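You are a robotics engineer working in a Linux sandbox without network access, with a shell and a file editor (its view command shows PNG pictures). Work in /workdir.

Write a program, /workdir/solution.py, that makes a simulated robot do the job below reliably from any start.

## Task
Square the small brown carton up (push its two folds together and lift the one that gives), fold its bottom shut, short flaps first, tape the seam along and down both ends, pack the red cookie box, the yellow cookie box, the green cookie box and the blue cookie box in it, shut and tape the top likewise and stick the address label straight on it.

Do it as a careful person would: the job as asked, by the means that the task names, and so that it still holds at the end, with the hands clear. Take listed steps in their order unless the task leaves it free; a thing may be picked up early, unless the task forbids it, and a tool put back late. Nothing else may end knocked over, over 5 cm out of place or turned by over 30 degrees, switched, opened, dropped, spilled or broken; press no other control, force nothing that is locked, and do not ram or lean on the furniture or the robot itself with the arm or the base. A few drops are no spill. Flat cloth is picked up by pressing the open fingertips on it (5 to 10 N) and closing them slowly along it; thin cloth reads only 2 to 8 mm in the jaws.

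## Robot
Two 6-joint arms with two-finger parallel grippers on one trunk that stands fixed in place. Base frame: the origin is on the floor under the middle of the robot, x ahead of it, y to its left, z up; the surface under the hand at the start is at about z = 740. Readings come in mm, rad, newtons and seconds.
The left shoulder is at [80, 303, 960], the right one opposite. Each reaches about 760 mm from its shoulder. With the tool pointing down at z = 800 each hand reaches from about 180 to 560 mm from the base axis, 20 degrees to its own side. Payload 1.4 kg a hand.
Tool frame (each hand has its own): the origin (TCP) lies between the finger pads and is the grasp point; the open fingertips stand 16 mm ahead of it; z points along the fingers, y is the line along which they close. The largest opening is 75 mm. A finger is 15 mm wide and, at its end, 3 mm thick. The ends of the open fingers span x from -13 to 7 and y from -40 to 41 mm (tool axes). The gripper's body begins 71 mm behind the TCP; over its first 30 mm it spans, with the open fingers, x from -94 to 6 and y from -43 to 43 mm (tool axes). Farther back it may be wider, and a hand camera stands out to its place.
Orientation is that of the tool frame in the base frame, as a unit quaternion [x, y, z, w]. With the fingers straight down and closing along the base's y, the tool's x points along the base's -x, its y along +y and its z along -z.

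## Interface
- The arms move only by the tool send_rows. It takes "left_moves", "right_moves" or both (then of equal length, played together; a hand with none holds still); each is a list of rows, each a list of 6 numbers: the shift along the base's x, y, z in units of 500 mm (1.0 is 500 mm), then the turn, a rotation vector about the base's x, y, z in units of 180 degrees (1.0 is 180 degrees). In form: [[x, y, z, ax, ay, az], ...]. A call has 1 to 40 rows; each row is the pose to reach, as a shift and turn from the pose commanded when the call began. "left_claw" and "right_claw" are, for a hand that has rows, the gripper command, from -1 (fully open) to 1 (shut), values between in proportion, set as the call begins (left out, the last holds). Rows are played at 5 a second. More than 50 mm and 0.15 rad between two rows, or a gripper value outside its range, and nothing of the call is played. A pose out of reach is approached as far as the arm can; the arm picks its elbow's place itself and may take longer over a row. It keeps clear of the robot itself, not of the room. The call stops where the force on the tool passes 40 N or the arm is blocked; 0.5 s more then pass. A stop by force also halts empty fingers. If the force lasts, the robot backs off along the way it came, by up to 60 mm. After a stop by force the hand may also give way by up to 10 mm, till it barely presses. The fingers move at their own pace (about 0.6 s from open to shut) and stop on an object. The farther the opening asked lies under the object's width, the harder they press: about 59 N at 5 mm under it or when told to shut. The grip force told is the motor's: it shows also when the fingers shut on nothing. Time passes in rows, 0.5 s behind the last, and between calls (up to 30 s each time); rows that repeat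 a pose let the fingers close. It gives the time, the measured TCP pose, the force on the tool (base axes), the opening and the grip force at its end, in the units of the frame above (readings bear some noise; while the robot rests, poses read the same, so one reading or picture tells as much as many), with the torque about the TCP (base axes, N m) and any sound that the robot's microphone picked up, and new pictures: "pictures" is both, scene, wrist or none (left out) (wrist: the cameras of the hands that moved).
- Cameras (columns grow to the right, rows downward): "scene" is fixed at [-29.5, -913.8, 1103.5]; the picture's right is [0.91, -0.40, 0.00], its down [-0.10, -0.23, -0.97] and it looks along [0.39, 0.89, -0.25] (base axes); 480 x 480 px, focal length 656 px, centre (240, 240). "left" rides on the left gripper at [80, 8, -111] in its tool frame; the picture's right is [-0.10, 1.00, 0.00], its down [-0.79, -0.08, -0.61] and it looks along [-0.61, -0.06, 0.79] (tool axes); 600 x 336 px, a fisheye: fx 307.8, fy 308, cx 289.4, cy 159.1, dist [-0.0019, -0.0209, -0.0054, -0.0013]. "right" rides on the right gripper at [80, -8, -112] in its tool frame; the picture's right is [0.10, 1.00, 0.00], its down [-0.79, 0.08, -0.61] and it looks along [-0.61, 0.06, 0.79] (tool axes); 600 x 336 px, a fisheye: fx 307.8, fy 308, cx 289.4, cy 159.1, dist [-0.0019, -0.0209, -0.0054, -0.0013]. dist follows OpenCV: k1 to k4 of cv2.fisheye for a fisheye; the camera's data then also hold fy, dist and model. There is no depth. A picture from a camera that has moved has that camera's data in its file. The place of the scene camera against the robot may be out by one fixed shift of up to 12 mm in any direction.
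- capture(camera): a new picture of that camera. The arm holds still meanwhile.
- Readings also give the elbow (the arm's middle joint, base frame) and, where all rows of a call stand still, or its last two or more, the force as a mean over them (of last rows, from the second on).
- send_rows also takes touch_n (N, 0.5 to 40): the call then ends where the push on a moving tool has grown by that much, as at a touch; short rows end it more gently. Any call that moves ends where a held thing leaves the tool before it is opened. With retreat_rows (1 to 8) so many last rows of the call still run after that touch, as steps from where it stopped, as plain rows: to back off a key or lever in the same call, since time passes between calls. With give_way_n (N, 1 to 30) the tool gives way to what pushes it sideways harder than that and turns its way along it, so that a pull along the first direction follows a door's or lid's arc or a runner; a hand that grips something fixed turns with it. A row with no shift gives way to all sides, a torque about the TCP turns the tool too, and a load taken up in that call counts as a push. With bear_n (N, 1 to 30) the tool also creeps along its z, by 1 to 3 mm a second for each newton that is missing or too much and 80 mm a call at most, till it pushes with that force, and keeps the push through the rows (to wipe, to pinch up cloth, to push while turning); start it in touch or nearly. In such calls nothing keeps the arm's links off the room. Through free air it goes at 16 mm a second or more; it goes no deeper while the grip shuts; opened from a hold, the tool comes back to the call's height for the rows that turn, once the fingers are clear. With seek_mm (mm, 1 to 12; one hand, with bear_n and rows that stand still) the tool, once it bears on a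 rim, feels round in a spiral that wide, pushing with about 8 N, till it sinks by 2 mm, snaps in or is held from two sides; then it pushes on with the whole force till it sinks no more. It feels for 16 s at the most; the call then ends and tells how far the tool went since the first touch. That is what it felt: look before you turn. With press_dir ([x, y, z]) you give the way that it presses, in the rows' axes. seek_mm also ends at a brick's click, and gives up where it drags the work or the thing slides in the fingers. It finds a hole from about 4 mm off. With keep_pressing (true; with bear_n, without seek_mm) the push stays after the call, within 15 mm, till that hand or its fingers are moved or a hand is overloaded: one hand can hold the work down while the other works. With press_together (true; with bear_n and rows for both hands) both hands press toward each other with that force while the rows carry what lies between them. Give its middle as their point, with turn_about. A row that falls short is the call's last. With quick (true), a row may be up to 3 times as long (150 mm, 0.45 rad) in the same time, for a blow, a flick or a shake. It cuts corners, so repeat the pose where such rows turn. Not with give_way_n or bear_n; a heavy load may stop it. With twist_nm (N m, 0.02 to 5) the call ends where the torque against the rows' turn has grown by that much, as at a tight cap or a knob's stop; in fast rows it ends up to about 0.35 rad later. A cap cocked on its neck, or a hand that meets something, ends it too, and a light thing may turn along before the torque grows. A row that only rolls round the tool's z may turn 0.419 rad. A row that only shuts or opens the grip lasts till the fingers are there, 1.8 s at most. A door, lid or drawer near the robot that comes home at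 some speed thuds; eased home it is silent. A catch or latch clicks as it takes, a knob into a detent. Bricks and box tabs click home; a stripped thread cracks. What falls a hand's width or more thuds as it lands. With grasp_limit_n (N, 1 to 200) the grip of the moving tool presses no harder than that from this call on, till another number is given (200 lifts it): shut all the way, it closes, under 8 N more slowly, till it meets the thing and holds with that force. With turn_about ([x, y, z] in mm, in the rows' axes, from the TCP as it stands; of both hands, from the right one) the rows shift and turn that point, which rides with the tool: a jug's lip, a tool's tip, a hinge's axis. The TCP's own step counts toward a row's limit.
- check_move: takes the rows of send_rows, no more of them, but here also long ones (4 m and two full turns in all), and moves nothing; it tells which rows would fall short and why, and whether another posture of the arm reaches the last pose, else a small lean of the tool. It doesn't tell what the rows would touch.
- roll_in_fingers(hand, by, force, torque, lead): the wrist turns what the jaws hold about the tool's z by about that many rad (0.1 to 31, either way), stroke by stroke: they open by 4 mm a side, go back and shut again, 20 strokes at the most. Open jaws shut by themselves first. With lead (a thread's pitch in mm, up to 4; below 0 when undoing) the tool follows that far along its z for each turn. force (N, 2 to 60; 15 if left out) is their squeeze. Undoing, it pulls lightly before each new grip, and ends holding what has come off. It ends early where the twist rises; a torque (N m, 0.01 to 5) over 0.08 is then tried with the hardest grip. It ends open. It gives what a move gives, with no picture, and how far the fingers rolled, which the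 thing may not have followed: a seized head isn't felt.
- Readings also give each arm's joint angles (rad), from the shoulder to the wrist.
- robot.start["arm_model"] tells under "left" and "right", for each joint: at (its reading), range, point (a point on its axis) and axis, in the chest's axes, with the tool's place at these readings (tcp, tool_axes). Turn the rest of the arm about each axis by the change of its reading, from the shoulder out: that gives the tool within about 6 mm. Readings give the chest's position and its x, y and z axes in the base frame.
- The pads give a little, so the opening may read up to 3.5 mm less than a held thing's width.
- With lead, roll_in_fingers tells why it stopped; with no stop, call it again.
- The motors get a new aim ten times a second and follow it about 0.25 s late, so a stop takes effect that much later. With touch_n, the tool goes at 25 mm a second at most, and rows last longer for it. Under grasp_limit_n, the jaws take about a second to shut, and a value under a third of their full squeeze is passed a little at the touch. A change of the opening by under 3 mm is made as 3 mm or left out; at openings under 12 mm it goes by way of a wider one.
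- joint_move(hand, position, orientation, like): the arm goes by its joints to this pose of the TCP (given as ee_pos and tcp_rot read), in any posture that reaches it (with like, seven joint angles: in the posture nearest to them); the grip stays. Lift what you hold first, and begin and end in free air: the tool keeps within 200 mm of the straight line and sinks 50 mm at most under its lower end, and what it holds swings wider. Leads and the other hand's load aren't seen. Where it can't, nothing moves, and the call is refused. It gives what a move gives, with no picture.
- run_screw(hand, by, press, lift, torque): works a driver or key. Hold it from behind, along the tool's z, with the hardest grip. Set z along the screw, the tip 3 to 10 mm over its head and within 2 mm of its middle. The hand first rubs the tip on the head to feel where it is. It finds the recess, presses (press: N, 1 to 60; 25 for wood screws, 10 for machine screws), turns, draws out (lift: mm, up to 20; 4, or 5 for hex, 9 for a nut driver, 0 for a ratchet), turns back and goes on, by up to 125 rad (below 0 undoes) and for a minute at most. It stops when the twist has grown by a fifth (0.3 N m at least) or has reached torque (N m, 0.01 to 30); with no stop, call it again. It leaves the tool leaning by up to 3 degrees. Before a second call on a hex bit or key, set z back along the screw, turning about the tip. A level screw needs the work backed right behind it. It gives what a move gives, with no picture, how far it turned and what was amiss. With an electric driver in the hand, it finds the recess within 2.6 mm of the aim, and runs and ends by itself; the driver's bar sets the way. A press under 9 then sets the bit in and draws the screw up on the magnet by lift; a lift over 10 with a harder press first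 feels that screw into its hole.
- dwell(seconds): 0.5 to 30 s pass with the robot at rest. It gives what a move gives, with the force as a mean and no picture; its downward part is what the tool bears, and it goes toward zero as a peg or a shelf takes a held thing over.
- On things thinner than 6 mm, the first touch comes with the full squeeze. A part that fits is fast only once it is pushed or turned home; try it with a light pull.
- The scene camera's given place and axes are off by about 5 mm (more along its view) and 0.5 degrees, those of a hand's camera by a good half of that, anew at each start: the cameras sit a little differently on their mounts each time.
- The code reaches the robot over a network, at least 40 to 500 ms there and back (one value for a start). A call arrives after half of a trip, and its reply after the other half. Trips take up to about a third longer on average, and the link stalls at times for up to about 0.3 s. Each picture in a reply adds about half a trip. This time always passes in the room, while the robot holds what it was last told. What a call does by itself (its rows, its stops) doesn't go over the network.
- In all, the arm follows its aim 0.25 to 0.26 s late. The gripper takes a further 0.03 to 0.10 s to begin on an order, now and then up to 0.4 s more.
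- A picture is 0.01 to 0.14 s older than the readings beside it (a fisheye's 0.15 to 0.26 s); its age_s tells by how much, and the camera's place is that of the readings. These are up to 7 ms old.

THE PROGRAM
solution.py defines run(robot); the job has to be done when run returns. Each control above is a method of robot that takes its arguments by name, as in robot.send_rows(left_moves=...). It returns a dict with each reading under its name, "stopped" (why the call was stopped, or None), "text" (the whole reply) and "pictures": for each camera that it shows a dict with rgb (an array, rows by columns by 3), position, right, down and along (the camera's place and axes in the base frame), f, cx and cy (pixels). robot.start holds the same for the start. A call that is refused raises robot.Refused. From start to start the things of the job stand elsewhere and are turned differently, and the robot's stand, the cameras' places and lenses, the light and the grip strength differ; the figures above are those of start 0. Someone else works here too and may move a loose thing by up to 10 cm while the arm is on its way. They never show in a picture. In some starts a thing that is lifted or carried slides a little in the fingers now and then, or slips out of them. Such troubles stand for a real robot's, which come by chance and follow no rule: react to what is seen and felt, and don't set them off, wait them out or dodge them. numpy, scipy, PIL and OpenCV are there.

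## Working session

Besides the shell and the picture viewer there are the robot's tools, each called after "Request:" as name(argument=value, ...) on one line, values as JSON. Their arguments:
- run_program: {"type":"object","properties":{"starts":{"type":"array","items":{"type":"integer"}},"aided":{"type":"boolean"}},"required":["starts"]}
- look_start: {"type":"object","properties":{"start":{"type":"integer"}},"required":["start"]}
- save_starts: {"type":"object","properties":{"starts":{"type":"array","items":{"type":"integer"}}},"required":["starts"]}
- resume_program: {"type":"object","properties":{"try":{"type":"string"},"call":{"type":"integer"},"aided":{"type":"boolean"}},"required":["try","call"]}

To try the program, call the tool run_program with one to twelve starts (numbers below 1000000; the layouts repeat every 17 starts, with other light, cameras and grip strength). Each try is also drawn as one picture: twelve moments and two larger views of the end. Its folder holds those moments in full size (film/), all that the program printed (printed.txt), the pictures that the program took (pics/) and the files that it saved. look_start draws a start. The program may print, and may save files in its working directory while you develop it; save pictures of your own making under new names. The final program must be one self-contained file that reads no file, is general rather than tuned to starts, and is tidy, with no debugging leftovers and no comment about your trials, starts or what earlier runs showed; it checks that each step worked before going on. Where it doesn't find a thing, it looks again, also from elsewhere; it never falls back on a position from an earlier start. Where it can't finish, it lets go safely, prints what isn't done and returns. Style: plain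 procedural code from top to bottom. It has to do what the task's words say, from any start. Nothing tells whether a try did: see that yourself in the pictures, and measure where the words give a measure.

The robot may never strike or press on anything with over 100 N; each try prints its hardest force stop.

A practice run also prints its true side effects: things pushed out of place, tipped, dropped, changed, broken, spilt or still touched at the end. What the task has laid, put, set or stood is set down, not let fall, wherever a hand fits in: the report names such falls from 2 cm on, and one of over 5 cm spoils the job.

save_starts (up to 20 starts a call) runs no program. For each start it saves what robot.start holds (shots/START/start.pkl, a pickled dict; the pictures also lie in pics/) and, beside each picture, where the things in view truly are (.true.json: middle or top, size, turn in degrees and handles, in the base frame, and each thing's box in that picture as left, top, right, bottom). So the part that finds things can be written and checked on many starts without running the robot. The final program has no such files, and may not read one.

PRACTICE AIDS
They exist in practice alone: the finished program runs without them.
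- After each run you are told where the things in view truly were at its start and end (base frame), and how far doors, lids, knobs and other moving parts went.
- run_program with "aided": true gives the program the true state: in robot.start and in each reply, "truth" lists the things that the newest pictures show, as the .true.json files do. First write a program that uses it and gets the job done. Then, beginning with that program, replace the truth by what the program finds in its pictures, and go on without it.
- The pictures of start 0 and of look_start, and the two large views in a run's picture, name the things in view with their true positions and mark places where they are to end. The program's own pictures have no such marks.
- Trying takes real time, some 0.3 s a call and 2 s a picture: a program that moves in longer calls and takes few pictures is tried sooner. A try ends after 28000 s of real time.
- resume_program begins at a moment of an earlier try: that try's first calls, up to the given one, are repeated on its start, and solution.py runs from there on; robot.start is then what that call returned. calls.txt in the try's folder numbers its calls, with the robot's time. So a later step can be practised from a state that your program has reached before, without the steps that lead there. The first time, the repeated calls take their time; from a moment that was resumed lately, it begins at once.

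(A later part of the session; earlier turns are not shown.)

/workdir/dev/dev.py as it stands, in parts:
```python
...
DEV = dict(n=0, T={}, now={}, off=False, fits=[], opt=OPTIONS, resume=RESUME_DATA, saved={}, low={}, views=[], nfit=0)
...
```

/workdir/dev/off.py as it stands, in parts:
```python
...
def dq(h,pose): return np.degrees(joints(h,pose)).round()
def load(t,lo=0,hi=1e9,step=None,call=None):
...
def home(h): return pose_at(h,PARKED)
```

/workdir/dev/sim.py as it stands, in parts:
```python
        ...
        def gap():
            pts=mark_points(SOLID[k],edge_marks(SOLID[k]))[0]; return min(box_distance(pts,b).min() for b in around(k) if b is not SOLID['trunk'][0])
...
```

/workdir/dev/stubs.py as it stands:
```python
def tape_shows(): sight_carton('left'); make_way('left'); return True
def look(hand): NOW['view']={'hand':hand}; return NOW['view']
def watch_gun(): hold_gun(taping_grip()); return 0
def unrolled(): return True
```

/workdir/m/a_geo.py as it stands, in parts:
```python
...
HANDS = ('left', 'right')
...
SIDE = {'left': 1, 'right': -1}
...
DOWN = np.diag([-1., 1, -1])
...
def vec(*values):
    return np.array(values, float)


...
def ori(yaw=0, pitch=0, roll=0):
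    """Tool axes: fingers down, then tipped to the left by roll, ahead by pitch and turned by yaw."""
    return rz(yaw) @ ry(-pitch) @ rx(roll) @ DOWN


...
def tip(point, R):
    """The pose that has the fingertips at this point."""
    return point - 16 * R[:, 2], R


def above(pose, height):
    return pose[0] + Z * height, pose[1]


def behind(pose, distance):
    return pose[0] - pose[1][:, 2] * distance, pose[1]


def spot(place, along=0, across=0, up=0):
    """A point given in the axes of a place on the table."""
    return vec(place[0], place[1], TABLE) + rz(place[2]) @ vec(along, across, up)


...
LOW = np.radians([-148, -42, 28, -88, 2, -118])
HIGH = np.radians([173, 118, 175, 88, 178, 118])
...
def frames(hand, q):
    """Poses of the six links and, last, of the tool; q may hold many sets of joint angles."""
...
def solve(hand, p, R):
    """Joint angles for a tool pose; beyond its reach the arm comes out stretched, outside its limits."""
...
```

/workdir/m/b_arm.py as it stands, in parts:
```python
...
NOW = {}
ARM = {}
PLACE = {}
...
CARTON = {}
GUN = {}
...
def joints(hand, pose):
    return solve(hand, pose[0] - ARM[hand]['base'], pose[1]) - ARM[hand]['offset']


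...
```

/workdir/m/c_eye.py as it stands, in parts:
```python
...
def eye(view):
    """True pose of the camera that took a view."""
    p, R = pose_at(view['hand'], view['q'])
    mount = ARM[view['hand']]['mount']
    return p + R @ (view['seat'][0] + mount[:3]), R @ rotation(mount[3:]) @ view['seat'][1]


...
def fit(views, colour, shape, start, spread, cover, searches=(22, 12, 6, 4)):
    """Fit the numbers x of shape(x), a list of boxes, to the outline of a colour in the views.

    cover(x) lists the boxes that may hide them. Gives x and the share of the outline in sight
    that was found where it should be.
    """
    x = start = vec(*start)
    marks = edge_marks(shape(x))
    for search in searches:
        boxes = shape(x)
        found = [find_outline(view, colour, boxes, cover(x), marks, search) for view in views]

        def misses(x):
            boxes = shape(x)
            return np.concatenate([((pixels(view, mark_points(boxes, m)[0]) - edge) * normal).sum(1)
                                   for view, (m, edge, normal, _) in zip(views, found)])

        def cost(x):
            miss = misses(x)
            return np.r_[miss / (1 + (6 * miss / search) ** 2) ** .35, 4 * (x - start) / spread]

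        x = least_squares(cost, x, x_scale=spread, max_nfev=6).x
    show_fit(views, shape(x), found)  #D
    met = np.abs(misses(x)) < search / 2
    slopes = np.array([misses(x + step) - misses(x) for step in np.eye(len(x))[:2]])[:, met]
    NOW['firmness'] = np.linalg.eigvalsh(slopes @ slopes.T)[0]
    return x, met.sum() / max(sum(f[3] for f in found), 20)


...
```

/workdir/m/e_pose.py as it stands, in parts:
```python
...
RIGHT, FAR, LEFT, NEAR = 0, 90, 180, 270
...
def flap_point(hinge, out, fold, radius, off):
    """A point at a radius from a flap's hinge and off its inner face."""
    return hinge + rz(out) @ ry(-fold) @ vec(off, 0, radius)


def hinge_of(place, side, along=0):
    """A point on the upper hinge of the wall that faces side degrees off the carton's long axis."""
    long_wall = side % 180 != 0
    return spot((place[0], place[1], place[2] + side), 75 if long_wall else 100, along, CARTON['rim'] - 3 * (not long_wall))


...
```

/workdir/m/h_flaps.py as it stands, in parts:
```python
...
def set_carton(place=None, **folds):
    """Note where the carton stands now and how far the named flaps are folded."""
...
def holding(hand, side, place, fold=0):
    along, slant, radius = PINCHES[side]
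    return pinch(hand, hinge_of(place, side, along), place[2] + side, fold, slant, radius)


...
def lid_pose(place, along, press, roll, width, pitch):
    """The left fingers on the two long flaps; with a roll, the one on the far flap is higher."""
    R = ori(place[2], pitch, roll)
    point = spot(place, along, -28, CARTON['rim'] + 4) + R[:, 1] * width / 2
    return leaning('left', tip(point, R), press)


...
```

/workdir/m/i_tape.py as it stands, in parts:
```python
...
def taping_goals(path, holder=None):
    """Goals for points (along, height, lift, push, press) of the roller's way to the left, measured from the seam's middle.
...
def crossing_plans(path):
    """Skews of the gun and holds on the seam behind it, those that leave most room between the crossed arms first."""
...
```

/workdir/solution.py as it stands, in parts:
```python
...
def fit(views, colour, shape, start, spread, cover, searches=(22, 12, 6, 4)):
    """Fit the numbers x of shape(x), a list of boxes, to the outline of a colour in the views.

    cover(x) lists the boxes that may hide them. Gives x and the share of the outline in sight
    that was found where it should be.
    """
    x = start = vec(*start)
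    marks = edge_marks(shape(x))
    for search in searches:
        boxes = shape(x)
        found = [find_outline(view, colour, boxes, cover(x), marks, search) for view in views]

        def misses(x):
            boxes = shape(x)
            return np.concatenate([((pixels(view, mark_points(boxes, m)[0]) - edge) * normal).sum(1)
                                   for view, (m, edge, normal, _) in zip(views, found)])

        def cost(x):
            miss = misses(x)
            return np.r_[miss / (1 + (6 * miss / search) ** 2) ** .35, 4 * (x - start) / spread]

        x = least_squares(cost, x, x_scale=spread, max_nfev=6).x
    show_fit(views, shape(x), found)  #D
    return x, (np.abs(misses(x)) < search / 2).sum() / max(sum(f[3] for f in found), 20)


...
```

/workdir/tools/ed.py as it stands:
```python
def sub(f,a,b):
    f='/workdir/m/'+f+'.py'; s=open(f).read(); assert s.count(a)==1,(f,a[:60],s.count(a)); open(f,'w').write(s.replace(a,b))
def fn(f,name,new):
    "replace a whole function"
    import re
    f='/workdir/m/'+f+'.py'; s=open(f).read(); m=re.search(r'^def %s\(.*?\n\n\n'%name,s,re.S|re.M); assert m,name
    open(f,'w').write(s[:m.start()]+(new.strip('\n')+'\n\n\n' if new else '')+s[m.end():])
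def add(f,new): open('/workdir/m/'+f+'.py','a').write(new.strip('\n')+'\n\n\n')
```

```bash
cd /workdir && cat > /tmp/e.py <<'EOF'
exec(open('tools/ed.py').read())
sub('c_eye', '''    met = np.abs(misses(x)) < search / 2
    slopes = np.array([misses(x + step) - misses(x) for step in np.eye(len(x))[:2]])[:, met]
    NOW['firmness'] = np.linalg.eigvalsh(slopes @ slopes.T)[0]
    return x, met.sum() / max(sum(f[3] for f in found), 20)
''','''    return x, (np.abs(misses(x)) < search / 2).sum() / max(sum(f[3] for f in found), 20)
''')
EOF
python3 /tmp/e.py; grep -h -E '^#6[0-9] (left|right) \[' runs/13[45]*/log.txt | cut -c1-75; cat dev/sim.py | head -80
```

```text
#64 left [0.1 0.3 0.7 3. -0.4 1.7] [16.8 3.5 1.5] [1. 0.6 0.4] [0. -0.1 -0.
#64 right [-0.4 0.4 0.6 0.9 -2. -2.3] [9.1 -2.3 1.6] [-1.4 -0.4 2.8] [0. -0
#62 left [0.4 0.3 0.1 2.4 0.2 -3.3] [10.1 -0.3 -1.8] [-1.7 0.2 0.6] [-0. -0
#62 right [-0.2 0.1 -0.1 -0.2 -1.6 -1.5] [-0.2 -3.4 -1.3] [-0.1 -1.3 -2.6] 
#64 left [0.5 0.2 0.9 2.2 1.1 0.6] [14.3 0.8 3. ] [0.4 -0.7 0.5] [0.2 0. 0.
#64 right [0.1 0.1 0.5 2.7 0. 1.4] [15.4 -2.2 0.2] [-1. 1. 1.4] [0. -0.2 -0
#64 left [0. 0.6 -0. -4. -0.2 1.1] [-16.2 3.3 3.8] [-0.7 0. -2.1] [0.1 -0.4
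#64 right [-0.4 0.6 0.2 -0.7 -1.5 -1.2] [-0. -3.2 4.1] [-0.4 -2.7 0. ] [-0.
#64 left [-0.2 -0.2 0.8 0.7 -0.7 0.2] [7.6 2.2 1.2] [-1. 0.7 -2.5] [0. -0.4
#64 right [-0.3 0.3 0.5 3.3 -0. -1.6] [17.2 1.5 -0.4] [-0. 1.9 -1.8] [-0.3 
#65 left [0.6 0.2 1.2 -0. 3.2 1.7] [7.1 -3.7 5.6] [-0.6 0.9 0.8] [0.1 -0.1 
#65 right [0. 0. 0.3 -0.8 -0.5 1.9] [-0.6 -4.4 1.3] [2.1 -1.4 -0.2] [0.3 -0
#64 left [0.1 0.2 -0.1 -2.1 -0.4 1.9] [-8.7 4.5 2. ] [0.6 0.1 -2.7] [0.1 -0
#64 right [0.1 -0.2 0.2 -5.3 0.6 -0.5] [-21.5 0.1 4.5] [1.8 -1.3 -2.1] [-0.
#64 left [-0.1 0.3 0.2 1. -1.1 0.9] [6.8 5.2 1. ] [-2.8 -2.4 4. ] [0.2 -0.3
#64 right [0.4 0. 0.8 -1.9 0.4 -1.5] [-3.5 -1.5 5.5] [3.1 -0.7 -2.5] [-0. -
#64 left [-0.1 0.7 -0.3 -2.8 -0.7 0.1] [-11.3 2.4 2.1] [-0.3 0.7 0.5] [0.2 
#64 right [0.6 0.5 0.5 0.9 1.9 2.7] [6.7 0.2 1.6] [0.8 -0.4 -3.7] [-0.1 -0.
#64 left [0.1 0.4 0.6 1.6 -0.9 1.2] [11.9 5.1 0.5] [-1.5 1.5 0.3] [0. -0.3 
#64 right [0.4 0.5 -0. 0.5 1.9 2.5] [2.4 0.5 2. ] [-1.9 -1.1 2.7] [0.1 -0.2
#64 left [-0.2 0.4 0.3 -1.9 -0.1 -1.3] [-5.3 -0.8 6.9] [0.6 -1. 0.5] [0.2 0
#64 right [-0. 0.5 0.7 1.2 0.3 -0.1] [9.9 0.2 2.5] [3.4 -2.3 3. ] [0.3 0.4 
#64 left [0.4 -0. 0.3 -3. -0.2 -2.3] [-10.8 2.6 4.8] [4.4 0.8 -4.9] [0.2 -0
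#64 right [0.3 0.6 0.8 1.8 -0. 2.1] [13.3 -5. 3.2] [1.3 -1.7 0.2] [0. 0. 0.
# kinematic dry run: python3 dev/sim.py LAYOUTS SEEDS [first step] ; reports planning failures and brushes with foreign things
import os; os.environ['OMP_NUM_THREADS']=os.environ['OPENBLAS_NUM_THREADS']='1'
exec(open('/workdir/dev/off.py').read())
sys.path.insert(0,'/workdir/tools'); from lay import layout
K={0:((336,10,260),(644,86,0),(442,-260,20)),1:((410,12,269),(756,-2,5),0),3:((329,1,274),(672,10,5),(358,-278,15)),4:((440,-45,259),(812,-130,5),0),5:((408,51,296),(752,158,5),0),
6:((435,70,273),(696,162,10),0),7:((276,22,265),(672,-30,5),0),8:((391,99,96),(800,-38,5),0),9:((276,77,291),(704,126,0),0),10:((264,9,274),(628,-14,10),0),13:((299,-49,267),(636,-74,0),0),
16:((455,9,265),(840,-70,0),(485,-319,7)),11:(0,(750,0,0),0),12:((440,30,270),(790,0,5),0),14:(0,(680,0,5),(380,-250,10)),15:((420,0,178),(780,0,5),0),2:((230,250,315),(567,513,45),0)}
if os.path.exists('/workdir/dev/K.py'): exec(open('/workdir/dev/K.py').read())
OUT=[]; dice=None
def world(s,seed):
    global dice
    dice=np.random.default_rng(s*1000+seed); setup(); T=layout(s); f,l,g=K[s]
    def t(k,d=0): return (*T[k]['centre'][:2],T[k]['yaw']+d)
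    P=dict(flat=f or (*spot(t('small brown carton'),75)[:2],t('small brown carton')[2]),leaflet=l,gun=g or t('red tape gun'),label=t('address label',90),**{c:t(c+' cookie box') for c in COOKIES})
    base=dice.normal(0,15,2)*(seed>0)
    for k,p in P.items(): put(k,vec(*p)+(*base,0))
    for k in P if seed else ():
        p=PLACE[k]
        def gap():
            pts=mark_points(SOLID[k],edge_marks(SOLID[k]))[0]; return min(box_distance(pts,b).min() for b in around(k) if b is not SOLID['trunk'][0])
        g0=gap()
        for _ in range(30):
            put(k,p+dice.normal(0,1,3)*((25,25,60) if k in COOKIES else (10,30,2) if k=='leaflet' else (15,15,5)))
            if gap()>=min(12,g0) and g0>0: break
        else: put(k,p)
    SOLID['wall']=[block((0,0,0),(0,800*s,500),(3000,400,1000)) for s in (1,-1)]
    mark_table()
    for h in HANDS: ARM[h].update(aim=home(h)+(0,),sent=home(h)+(0,))
def stack(): return [f.name for f in traceback.extract_stack() if '/m/' in f.filename]
OWN=dict(take_cookie=COOKIES,rearrange=COOKIES,draw_cookie=COOKIES,grasp_gun=('gun',),drag_gun=('gun',),leave_gun=('gun',),take_gun=('gun',),put_gun_down=('gun',),peel_label=('label',))
class Sim:
    def check_move(self,**a): DEV['track']={}; return dict(stopped=None,text='')
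    def send_rows(self,**a):
        st=stack(); r={k:v for k,v in NOW.items() if k.startswith(('left_','right_','t'))}; r.update(stopped=None,text='',heard='rip snap'); r.pop('truth',0)
        for h in HANDS:
            if h+'_moves' in a:
                p,R,_=ARM[h]['sent']; row=np.array(a[h+'_moves'][-1]); p=p+row[:3]*500; R=rotation(row[3:]*np.pi)@R
                r[h+'_ee_pos']=p; r[h+'_tcp_rot']=Rotation.from_matrix(R).as_quat()
                if h in DEV['track']: r[h+'_joint angles']=np.insert(joints(h,DEV['track'][h][-1]),2,0)
            if h+'_claw' in a: r[h+'_opening']=max((1-a[h+'_claw'])*37.5,54 if 'take_cookie' in st else 22 if 'grasp_gun' in st else 2)
        for h,L in DEV['track'].items():
            q=np.array([joints(h,p) for p in L]); w=r[h+'_opening']; names=list(SOLID)+['arm']; free='travel' in st
            own=() if free else ('flat','carton','table')+sum((OWN.get(f,()) for f in st),())
            g={k:round(float(clearance(h,q,w,[x for x in names if x!=k]).min())) for k in SOLID if k not in own}
            g={k:v for k,v in g.items() if v<THR}; m=np.degrees(np.minimum(q-LOW,HIGH-q).min(0))
            if len(g)>4: g={'self':min(g.values())}
            if m.min()<0: g['J%d'%(m.argmin()+1)]=round(m.min())
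            if g: OUT.append('%s%s %s %s'%([f for f in st if f not in('go','move','ask','travel','shift','grip')][-1],'*'*free,h[0],','.join('%s=%d'%x for x in g.items())))
        DEV['track']={}
        return r
THR=int(os.environ.get('THR',2)); VERB=os.environ.get('V')
def watch(h,pose): DEV['track'].setdefault(h,[]).append(pose)
def log(*a):
    if VERB and a[0] not in('   r','!','?') or a[0] in('NO WAY','REACH'): OUT.append(' '.join(map(fmt,a)))
def look(hand): return {'hand':hand}
def confirm(name,views,place,*a): put(name,place[:3]+dice.normal(0,1,3)*(2,2,.7)); return True
def find(name,views,*a): return confirm(name,views,PLACE[name])
def fit(views,colour,shape,start,*a): return vec(*start),1
def locate(views,pattern,centre,*a): return vec(*centre[:2],0),1
def share_of(*a,**k): return 1
_fold=fold_shut
def fold_shut():
    _fold(); set_carton(PLACE['carton']+dice.normal(0,1,3)*(2,2,1))
STEPS=[(n,fold_shut if f is _fold else f) for n,f in STEPS]
if os.path.exists('/workdir/dev/stubs.py'): exec(open('/workdir/dev/stubs.py').read())
def one(a):
    OUT.clear(); world(*a); ROBOT['link']=Sim(); DEV.update(dry=True,track={},n=0); t=time.time()
    for h in HANDS: NOW[h+'_joint angles']=np.insert(joints(h,aim(h)),2,0)
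    try:
        for k,(_,f) in list(enumerate(STEPS))[1:int(os.environ.get('STOP',99))]: f()
        res='ok'
    except RuntimeError as e: res='FAIL %d %s %s'%(k,e,[f.name for f in traceback.extract_tb(e.__traceback__)][2:4])
    return '%d.%d %s n%d %.0fs | %s'%(*a,res,DEV['n'],time.time()-t,('\n   ' if VERB else '; ').join(dict.fromkeys(OUT)))
if __name__=='__main__':
    import multiprocessing as mp
    with mp.Pool(2) as p:
        for r in p.imap(one,[(s,k) for s in eval(sys.argv[1]) for k in eval(sys.argv[2])]): print(r if VERB else r[:330],flush=True)
```

```bash
cd /workdir && python3 - <<'EOF'
s=open('dev/sim.py').read()
s=s.replace("""    for h in HANDS: ARM[h].update(aim=home(h)+(0,),sent=home(h)+(0,))
def stack""","""    for h in HANDS:
        offs(h,np.radians(dice.normal(0,1,6)*(.3,.3,.4,2.8,1.6,2))*(seed>0))
        ARM[h].update(aim=home(h)+(0,),sent=home(h)+(0,))
def offs(h,o):
    q=solve(h,vec(350,300*SIDE[h],850),DOWN); ARM[h].update(offset=o,base=frames(h,q)[-1][0]-frames(h,q+o)[-1][0])
def stack""")
s=s.replace("set_carton(PLACE['carton']+dice.normal(0,1,3)*(2,2,1))","set_carton(PLACE['carton']+(-6,0,-3.5)+dice.normal(0,1,3)*(4,3,2))")
open('dev/sim.py','w').write(s)
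EOF
cat > /tmp/a.py <<'EOF'
exec(open('/workdir/dev/off.py').read())
log=lambda *a: DEV.update(last=a)
def offs(h,o):
    q=solve(h,vec(350,300*SIDE[h],850),DOWN); ARM[h].update(offset=o,base=frames(h,q)[-1][0]-frames(h,q+o)[-1][0])
def sl(h,poses):
    o=[]
    for j4 in (-5,0,5):
        offs(h,np.radians([0,0,0,j4,0,0])); q=np.array([joints(h,p) for p in poses]); o.append(np.degrees(np.minimum(q-LOW,HIGH-q)).min(0))
    offs(h,np.zeros(6)); m=np.min(o,0); return 'J%d:%3.0f'%(m.argmin()+1,m.min())
for st in (6,12):
  load('135_start34',0,0,step=st)
  d=-60 if st==6 else -54
  print('holdL holdF foldR foldL press foldN lid | start edge down cut | gap(0) gap(drift)')
  for g in ((412,-18,-90),(415,-15,-86),(412,-25,-87),(412,-25,-83),(405,-25,-83),(415,-32,-86),(415,-15,-82)):
    P=PLACE['carton']=vec(*g)
    def fp(side,along,yaw,pitch,roll,fs): 
        o=[]
        for f in fs:
            s=np.interp(f,(90,150),(1,.55)); R=ori(P[2]+yaw,pitch*s,roll*s); o.append(tip(flap_point(hinge_of(P,side,along),P[2]+side,f,50,3+22*(f==0))+np.sign(roll)*37.5*R[:,1],R))
        return o+[above(o[0],50)]
    hl=holding('left',LEFT,P); hf=[holding('right',FAR,P,f) for f in (-7,25,58)]
    o=[sl('left',[hl,above(behind(hl,55),5),above(behind(hl,25),35)]),sl('right',hf+[above(behind(h,55),5) for h in hf]),sl('right',fp(RIGHT,-22,90,15,25,(0,45,90,140))),sl('left',fp(LEFT,22,90,15,-25,(0,45,90,140))),
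       sl('left',[above(tip(spot(P,0,-25,CARTON['rim']),ori(P[2]+90,28)),u) for u in (0,85)]),sl('left',fp(NEAR,-45,0,24,35,(0,45,90))),sl('left',[lid_pose(P,-50,10,12,70,26),lid_pose(P,-66,14,0,56,39)]),'|']
    PLACE['carton']=P+(-5,3,-7.5)
    for p in ([(-145,d,78,0,0),(-114.5,d,78,4,0)],[(99,11.5,42,0,1.5),(110,8,43,0,.5),(118,-3,42,0,0),(118,-16,39,0,0)],[(118,-16,30,0,0),(114.5,-54,28,-4,0)],[(114.5,-54,56,-4,0)]):
        GUN['skew']=4*(p[0][2]==30); o.append(sl('right',[g_['right'] for g_ in taping_goals(p)]))
    o.append('|')
    for dr in ((-3,0,-1),(-5,3,-7.5)):
        PLACE['carton']=P+dr; crossing_plans([(114.5, -16, 30, -4, 0), (114.5, -35, 29, -4, 0)]+[(114.5, -54, lift, -4, 0) for lift in (28, 40, 46, 51, 56)]+[(114.5, -54, 46, 0, 0), (130, -54, 42, 0, 0)]); o.append(DEV['last'][1][:1])
    print(g,*o)
EOF
tools/o
```

```text
holdL holdF foldR foldL press foldN lid | start edge down cut | gap(0) gap(drift)
(412, -18, -90) J4: 30 J4:-14 J4: 18 J4: 18 J4: 10 J2: 36 J4: 35 | J4: -4 J3:  4 J3:  0 J4: 17 | [(15, 0)] [(9, 4)]
(415, -15, -86) J4: 28 J4:-33 J4: 15 J4: 21 J4:  8 J2: 38 J4: 39 | J4:  1 J3: 17 J3: 15 J4: 18 | [(12, 0)] [(13, 2)]
(412, -25, -87) J4: 28 J4:-34 J4: 15 J4: 20 J4:  7 J2: 39 J4: 39 | J4:  1 J5: 22 J3: 20 J4: 16 | [(12, 0)] [(14, 0)]
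(412, -25, -83) J4: 25 J4:-41 J4: 12 J4: 22 J4:  3 J4: 39 J4: 41 | J4:  5 J5: 24 J5: 28 J4: 17 | [(7, 0)] [(15, 0)]
(405, -25, -83) J4: 25 J4:-41 J4: 13 J4: 23 J4:  4 J4: 39 J4: 42 | J4:  4 J5: 24 J5: 27 J4: 15 | [(8, 0)] [(15, 0)]
(415, -32, -86) J4: 27 J4:-38 J4: 14 J4: 21 J4:  3 J4: 40 J4: 40 | J4:  3 J5: 23 J5: 26 J4: 16 | [(11, 0)] [(17, 0)]
(415, -15, -82) J4: 25 J4:-39 J4: 11 J4: 23 J4:  4 J4: 39 J4: 42 | J4:  5 J5: 25 J3: 28 J4: 18 | [(8, 0)] [(17, 0)]
holdL holdF foldR foldL press foldN lid | start edge down cut | gap(0) gap(drift)
(412, -18, -90) J2: 44 J4:  4 J4: 35 J4: 36 J4: 29 J2: 37 J4: 50 | J4:  0 J3:-14 J3:-14 J5: 13 | [(11, 2)] []
(415, -15, -86) J2: 45 J4:-17 J4: 32 J4: 38 J4: 27 J2: 39 J4: 54 | J4:  2 J3:  5 J3:-14 J5: 16 | [(14, 0)] [(6, 6)]
(412, -25, -87) J4: 45 J4:-14 J4: 32 J4: 37 J4: 26 J2: 40 J4: 54 | J4:  2 J3: 12 J3: -1 J5: 15 | [(11, 0)] [(6, 6)]
(412, -25, -83) J4: 42 J4:-33 J4: 30 J4: 39 J4: 23 J2: 42 J5: 56 | J4:  3 J5: 17 J3: 19 J5: 18 | [(10, 0)] [(14, 0)]
(405, -25, -83) J4: 42 J4:-33 J4: 30 J4: 40 J4: 24 J2: 41 J5: 57 | J4:  3 J5: 16 J5: 19 J5: 17 | [(10, 0)] [(13, 0)]
(415, -32, -86) J4: 43 J4:-30 J4: 31 J4: 38 J4: 24 J2: 42 J4: 55 | J4:  2 J5: 16 J3: 12 J5: 17 | [(12, 0)] [(13, 2)]
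(415, -15, -82) J4: 42 J4:-32 J4: 29 J4: 40 J4: 24 J2: 41 J5: 56 | J4:  3 J5: 18 J3: 14 J5: 19 | [(11, 0)] [(13, 2)]
```

```bash
cd /workdir && cat > /tmp/a.py <<'EOF'
exec(open('/workdir/dev/off.py').read())
def offs(h,o):
    q=solve(h,vec(350,300*SIDE[h],850),DOWN); ARM[h].update(offset=o,base=frames(h,q)[-1][0]-frames(h,q+o)[-1][0])
def sl(h,poses):
    o=[]
    for j4 in (-5,0,5):
        offs(h,np.radians([0,0,0,j4,0,0])); q=np.array([joints(h,p) for p in poses]); o.append(np.degrees(np.minimum(q-LOW,HIGH-q)).min(0))
    offs(h,np.zeros(6)); m=np.min(o,0); return 'J%d:%3.0f'%(m.argmin()+1,m.min())
for st in (6,12):
  load('135_start34',0,0,step=st)
  for g in ((412,-18,-90),(415,-15,-86),(413,-22,-88),(413,-22,-87),(412,-24,-85),(412,-24,-84)):
    P=vec(*g); H=lambda f: holding('right',FAR,P,f)
    print(g,[sl('right',[p]) for p in (above(behind(H(0),25),35),H(0),H(-7),H(25),H(58),above(behind(H(57),55),5))],dq('right',H(-7)))
EOF
tools/o
```

```text
(412, -18, -90) ['J4: 11', 'J5: 17', 'J5: 16', 'J5: 19', 'J5: 23', 'J5: 14'] [  5.  39.  71.  60.  18. -72.]
(415, -15, -86) ['J4: -8', 'J4: 15', 'J4: -0', 'J5: 17', 'J5: 19', 'J5: 11'] [  6.  48.  55.  76.  18. -82.]
(413, -22, -88) ['J4: -1', 'J5: 16', 'J4:  7', 'J5: 18', 'J5: 20', 'J5: 12'] [  5.  44.  63.  70.  18. -79.]
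(413, -22, -87) ['J4: -6', 'J5: 16', 'J4:  3', 'J5: 17', 'J5: 19', 'J5: 11'] [  5.  46.  59.  74.  18. -82.]
(412, -24, -85) ['J4:-18', 'J4:  7', 'J4:-10', 'J5: 16', 'J5: 16', 'J6:  3'] [  6.  51.  51.  84.  18. -88.]
(412, -24, -84) ['J4:-28', 'J4:  3', 'J4:-19', 'J5: 16', 'J5: 15', 'J6: -2'] [  6.  53.  46.  89.  18. -91.]
(412, -18, -90) ['J5: 16', 'J5: 17', 'J5: 16', 'J5: 19', 'J4: 19', 'J5: 14'] [  5.  43.  81.  46.  18. -72.]
(415, -15, -86) ['J4: 10', 'J5: 16', 'J5: 16', 'J5: 17', 'J5: 19', 'J5: 11'] [  6.  51.  68.  61.  18. -82.]
(413, -22, -88) ['J5: 16', 'J5: 16', 'J5: 16', 'J5: 18', 'J5: 20', 'J5: 12'] [  5.  47.  74.  56.  18. -79.]
(413, -22, -87) ['J4: 12', 'J5: 16', 'J5: 16', 'J5: 17', 'J5: 19', 'J5: 11'] [  5.  49.  71.  60.  18. -82.]
(412, -24, -85) ['J4:  2', 'J5: 16', 'J4:  8', 'J5: 16', 'J5: 16', 'J6:  3'] [  6.  53.  64.  69.  18. -88.]
(412, -24, -84) ['J4: -2', 'J5: 16', 'J4:  3', 'J5: 16', 'J5: 15', 'J6: -2'] [  6.  55.  60.  73.  18. -91.]
```

```bash
cd /workdir && python3 - <<'EOF'
import re,glob
for f in sorted(glob.glob('runs/13[45]*/log.txt')+glob.glob('runs/128*/log.txt')+glob.glob('runs/120*/log.txt')):
    L=[l for l in open(f) if not re.match(r'#\d+ r ',l)]
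    def P(l):
        m=re.search(r'mid \[(\d+) (-?\d+) \d+\] y(-\d+)',l); return '%s,%s,%s'%m.groups() if m else '?'
    for i,l in enumerate(L):
        if 'right off' in l:
            j=max(k for k in range(i) if re.match(r'#\d+ 58 ',L[k])); p=[x for x in L[j:i] if '(' in x[:7]]
            print(f[5:16],'pr',P(L[j-2]),'58',P(L[j]),'first',P(p[0]),'last',re.search(r'\(.*?\)',p[-1])[0],re.search(r'r d.*?F\[.*?\]',p[-1])[0],P(p[-1]),'off',P(l),'lid',P(L[i+3]))
EOF
```

```text
120_start10 pr 408,-17,-89 58 408,-18,-89 first 400,-18,-88 last (90, 90, 327) r d[3 -5 -5] F[2 0 2] 414,-24,-91 off 415,-24,-92 lid 414,-22,-91
120_start10 pr 414,-16,-87 58 414,-16,-87 first 406,-13,-86 last (90, 162, 331) r d[5 -7 -5] F[2 2 2] 426,-20,-91 off 420,-37,-103 lid 427,-36,-107
120_start12 pr 412,-16,-90 58 411,-18,-91 first 404,-14,-89 last (83, 86, 360) r d[4 -4 -4] F[4 1 2] 417,-18,-92 off 418,-20,-93 lid 417,-20,-93
120_start13 pr 409,-15,-88 58 408,-16,-89 first 402,-14,-88 last (90, 90, 308) r d[4 -3 -4] F[2 2 3] 413,-18,-90 off 414,-20,-91 lid 408,-16,-94
120_start13 pr 412,-16,-87 58 412,-16,-87 first 407,-14,-86 last (89, 93, 337) r d[2 -3 -3] F[-1 1 4] 420,-16,-89 off 420,-16,-89 lid 420,-16,-89
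120_start14 pr 410,-16,-90 58 408,-18,-91 first 399,-16,-89 last (82, 88, 364) r d[4 -5 -5] F[2 -1 2] 414,-22,-93 off 415,-22,-94 lid 414,-21,-94
120_start14 pr 417,-16,-87 58 416,-18,-87 first 408,-14,-86 last (90, 93, 294) r d[0 -3 -5] F[1 1 3] 417,-14,-88 off 417,-14,-88 lid 416,-14,-88
120_start8/ pr 410,-18,-89 58 410,-20,-89 first 405,-18,-88 last (90, 85, 317) r d[4 -4 -4] F[2 2 3] 416,-21,-90 off 416,-22,-91 lid 414,-20,-94
120_start8/ pr 411,-16,-88 58 411,-16,-87 first 406,-14,-86 last (90, 86, 383) r d[4 -5 -3] F[1 2 2] 419,-18,-89 off 420,-18,-90 lid 420,-18,-90
120_start9/ pr 410,-16,-88 58 408,-18,-89 first 401,-16,-87 last (90, 89, 288) r d[2 -3 -4] F[2 1 1] 411,-19,-89 off 410,-20,-90 lid 404,-16,-93
120_start9/ pr 414,-16,-87 58 414,-18,-87 first 407,-12,-85 last (90, 93, 286) r d[-1 -3 -4] F[2 2 2] 416,-12,-88 off 416,-12,-88 lid 416,-12,-88
128_start18 pr 412,-20,-89 58 406,-22,-89 first 403,-21,-89 last (90, 87, 331) r d[1 -1 -3] F[2 2 3] 408,-22,-90 off 406,-24,-91 lid 404,-22,-93
128_start18 pr 412,-16,-88 58 410,-17,-89 first 408,-16,-88 last (90, 88, 323) r d[-2 0 -1] F[-1 1 3] 408,-16,-89 off 408,-16,-89 lid 408,-16,-89
128_start22 pr 410,-16,-89 58 406,-18,-89 first 401,-18,-88 last (87, 88, 326) r d[-3 0 -4] F[2 2 3] 404,-18,-89 off 404,-20,-90 lid 402,-19,-90
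128_start23 pr 410,-18,-89 58 408,-20,-89 first 405,-18,-89 last (90, 85, 380) r d[1 -2 -4] F[4 1 2] 410,-22,-90 off 416,-24,-92 lid 408,-20,-93
128_start23 pr 416,-18,-86 58 414,-18,-87 first 410,-18,-86 last (90, 85, 363) r d[-2 -1 -4] F[1 2 2] 411,-18,-87 off 412,-20,-88 lid 412,-20,-88
134_start22 pr 410,-16,-89 58 409,-18,-89 first 404,-16,-89 last (83, 88, 348) r d[-3 0 -4] F[2 2 3] 406,-18,-90 off 404,-20,-93 lid 402,-20,-92
134_start22 pr 412,-14,-89 58 412,-14,-89 first 408,-12,-88 last (84, 87, 340) r d[-4 1 -2] F[2 1 3] 409,-12,-89 off 408,-13,-90 lid 408,-12,-90
134_start27 pr 413,-16,-89 58 406,-18,-90 first 402,-16,-89 last (90, 91, 325) r d[-3 -1 -5] F[3 2 3] 406,-18,-90 off 405,-20,-91 lid 404,-18,-91
134_start27 pr 414,-14,-87 58 412,-14,-88 first 410,-14,-88 last (90, 91, 338) r d[-3 -1 -4] F[3 -1 2] 410,-13,-88 off 410,-14,-88 lid 410,-14,-88
134_start28 pr 412,-18,-88 58 411,-20,-89 first 407,-19,-89 last (90, 88, 326) r d[0 -2 -4] F[1 0 3] 411,-22,-90 off 410,-24,-92 lid 406,-22,-94
134_start28 pr 416,-18,-86 58 416,-18,-86 first 413,-18,-87 last (90, 87, 317) r d[-1 -1 -3] F[0 0 4] 414,-18,-87 off 414,-18,-87 lid 414,-18,-87
134_start29 pr 413,-18,-90 58 408,-20,-90 first 404,-20,-89 last (90, 87, 320) r d[1 -1 -3] F[2 1 2] 410,-22,-91 off 408,-26,-93 lid 406,-24,-93
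134_start29 pr 411,-16,-87 58 411,-16,-87 first 409,-16,-87 last (90, 88, 337) r d[-2 -1 -2] F[1 2 5] 410,-16,-87 off 410,-16,-87 lid 410,-16,-87
134_start32 pr 414,-16,-90 58 413,-18,-91 first 410,-16,-90 last (90, 87, 328) r d[1 -2 -3] F[3 1 2] 412,-18,-91 off 411,-20,-93 lid 407,-18,-95
134_start32 pr 410,-16,-88 58 410,-17,-88 first 409,-16,-88 last (77, 86, 356) r d[-3 0 -1] F[1 2 2] 410,-16,-89 off 409,-16,-91 lid 408,-16,-91
134_start33 pr 410,-18,-90 58 406,-19,-90 first 400,-18,-89 last (90, 88, 329) r d[0 0 -3] F[4 0 2] 404,-18,-90 off 402,-22,-92 lid 397,-18,-94
134_start33 pr 415,-18,-86 58 412,-20,-87 first 410,-18,-86 last (90, 88, 343) r d[-1 -1 -2] F[1 2 4] 410,-18,-87 off 411,-20,-88 lid 410,-20,-88
135_start34 pr 417,-14,-89 58 413,-18,-91 first 410,-16,-91 last (90, 88, 358) r d[4 -3 -3] F[4 1 1] 414,-18,-92 off 414,-23,-95 lid 410,-19,-97
135_start34 pr 414,-12,-86 58 412,-14,-88 first 412,-14,-90 last (80, 85, 336) r d[0 -3 -4] F[1 1 3] 411,-14,-89 off 406,-16,-94 lid 406,-16,-93
135_start35 pr 412,-16,-90 58 408,-19,-91 first 404,-18,-91 last (90, 88, 346) r d[2 -2 -2] F[3 0 3] 409,-20,-92 off 410,-22,-93 lid 405,-18,-95
135_start35 pr 415,-19,-87 58 414,-20,-87 first 410,-20,-87 last (90, 88, 329) r d[-1 0 -2] F[2 1 3] 412,-18,-87 off 412,-20,-88 lid 412,-20,-88
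135_start37 pr 414,-16,-89 58 412,-18,-89 first 408,-18,-88 last (90, 90, 334) r d[0 -1 -3] F[1 1 4] 413,-20,-89 off 410,-22,-91 lid 405,-20,-93
135_start38 pr 413,-17,-88 58 410,-18,-89 first 405,-16,-88 last (83, 90, 339) r d[-3 1 -3] F[3 0 2] 406,-18,-89 off 404,-22,-93 lid 399,-18,-95
135_start38 pr 410,-18,-85 58 409,-21,-86 first 405,-18,-86 last (82, 88, 336) r d[-3 -2 -3] F[1 0 3] 406,-18,-87 off 404,-18,-89 lid 403,-18,-88
135_start40 pr 410,-18,-90 58 408,-20,-90 first 404,-18,-89 last (90, 84, 399) r d[2 -2 -4] F[4 1 2] 410,-19,-91 off 411,-22,-92 lid 407,-18,-94
135_start40 pr 410,-14,-87 58 409,-16,-87 first 406,-14,-87 last (90, 84, 348) r d[-2 -2 -3] F[2 1 2] 408,-14,-88 off 408,-16,-89 lid 408,-16,-89
135_start42 pr 416,-16,-89 58 413,-18,-89 first 408,-17,-89 last (90, 83, 460) r d[3 -3 -4] F[3 2 2] 415,-20,-91 off 420,-22,-92 lid 415,-18,-94
135_start42 pr 414,-16,-86 58 412,-16,-86 first 410,-16,-86 last (90, 84, 355) r d[-4 0 -3] F[2 2 2] 410,-16,-87 off 410,-16,-87 lid 410,-16,-87
```

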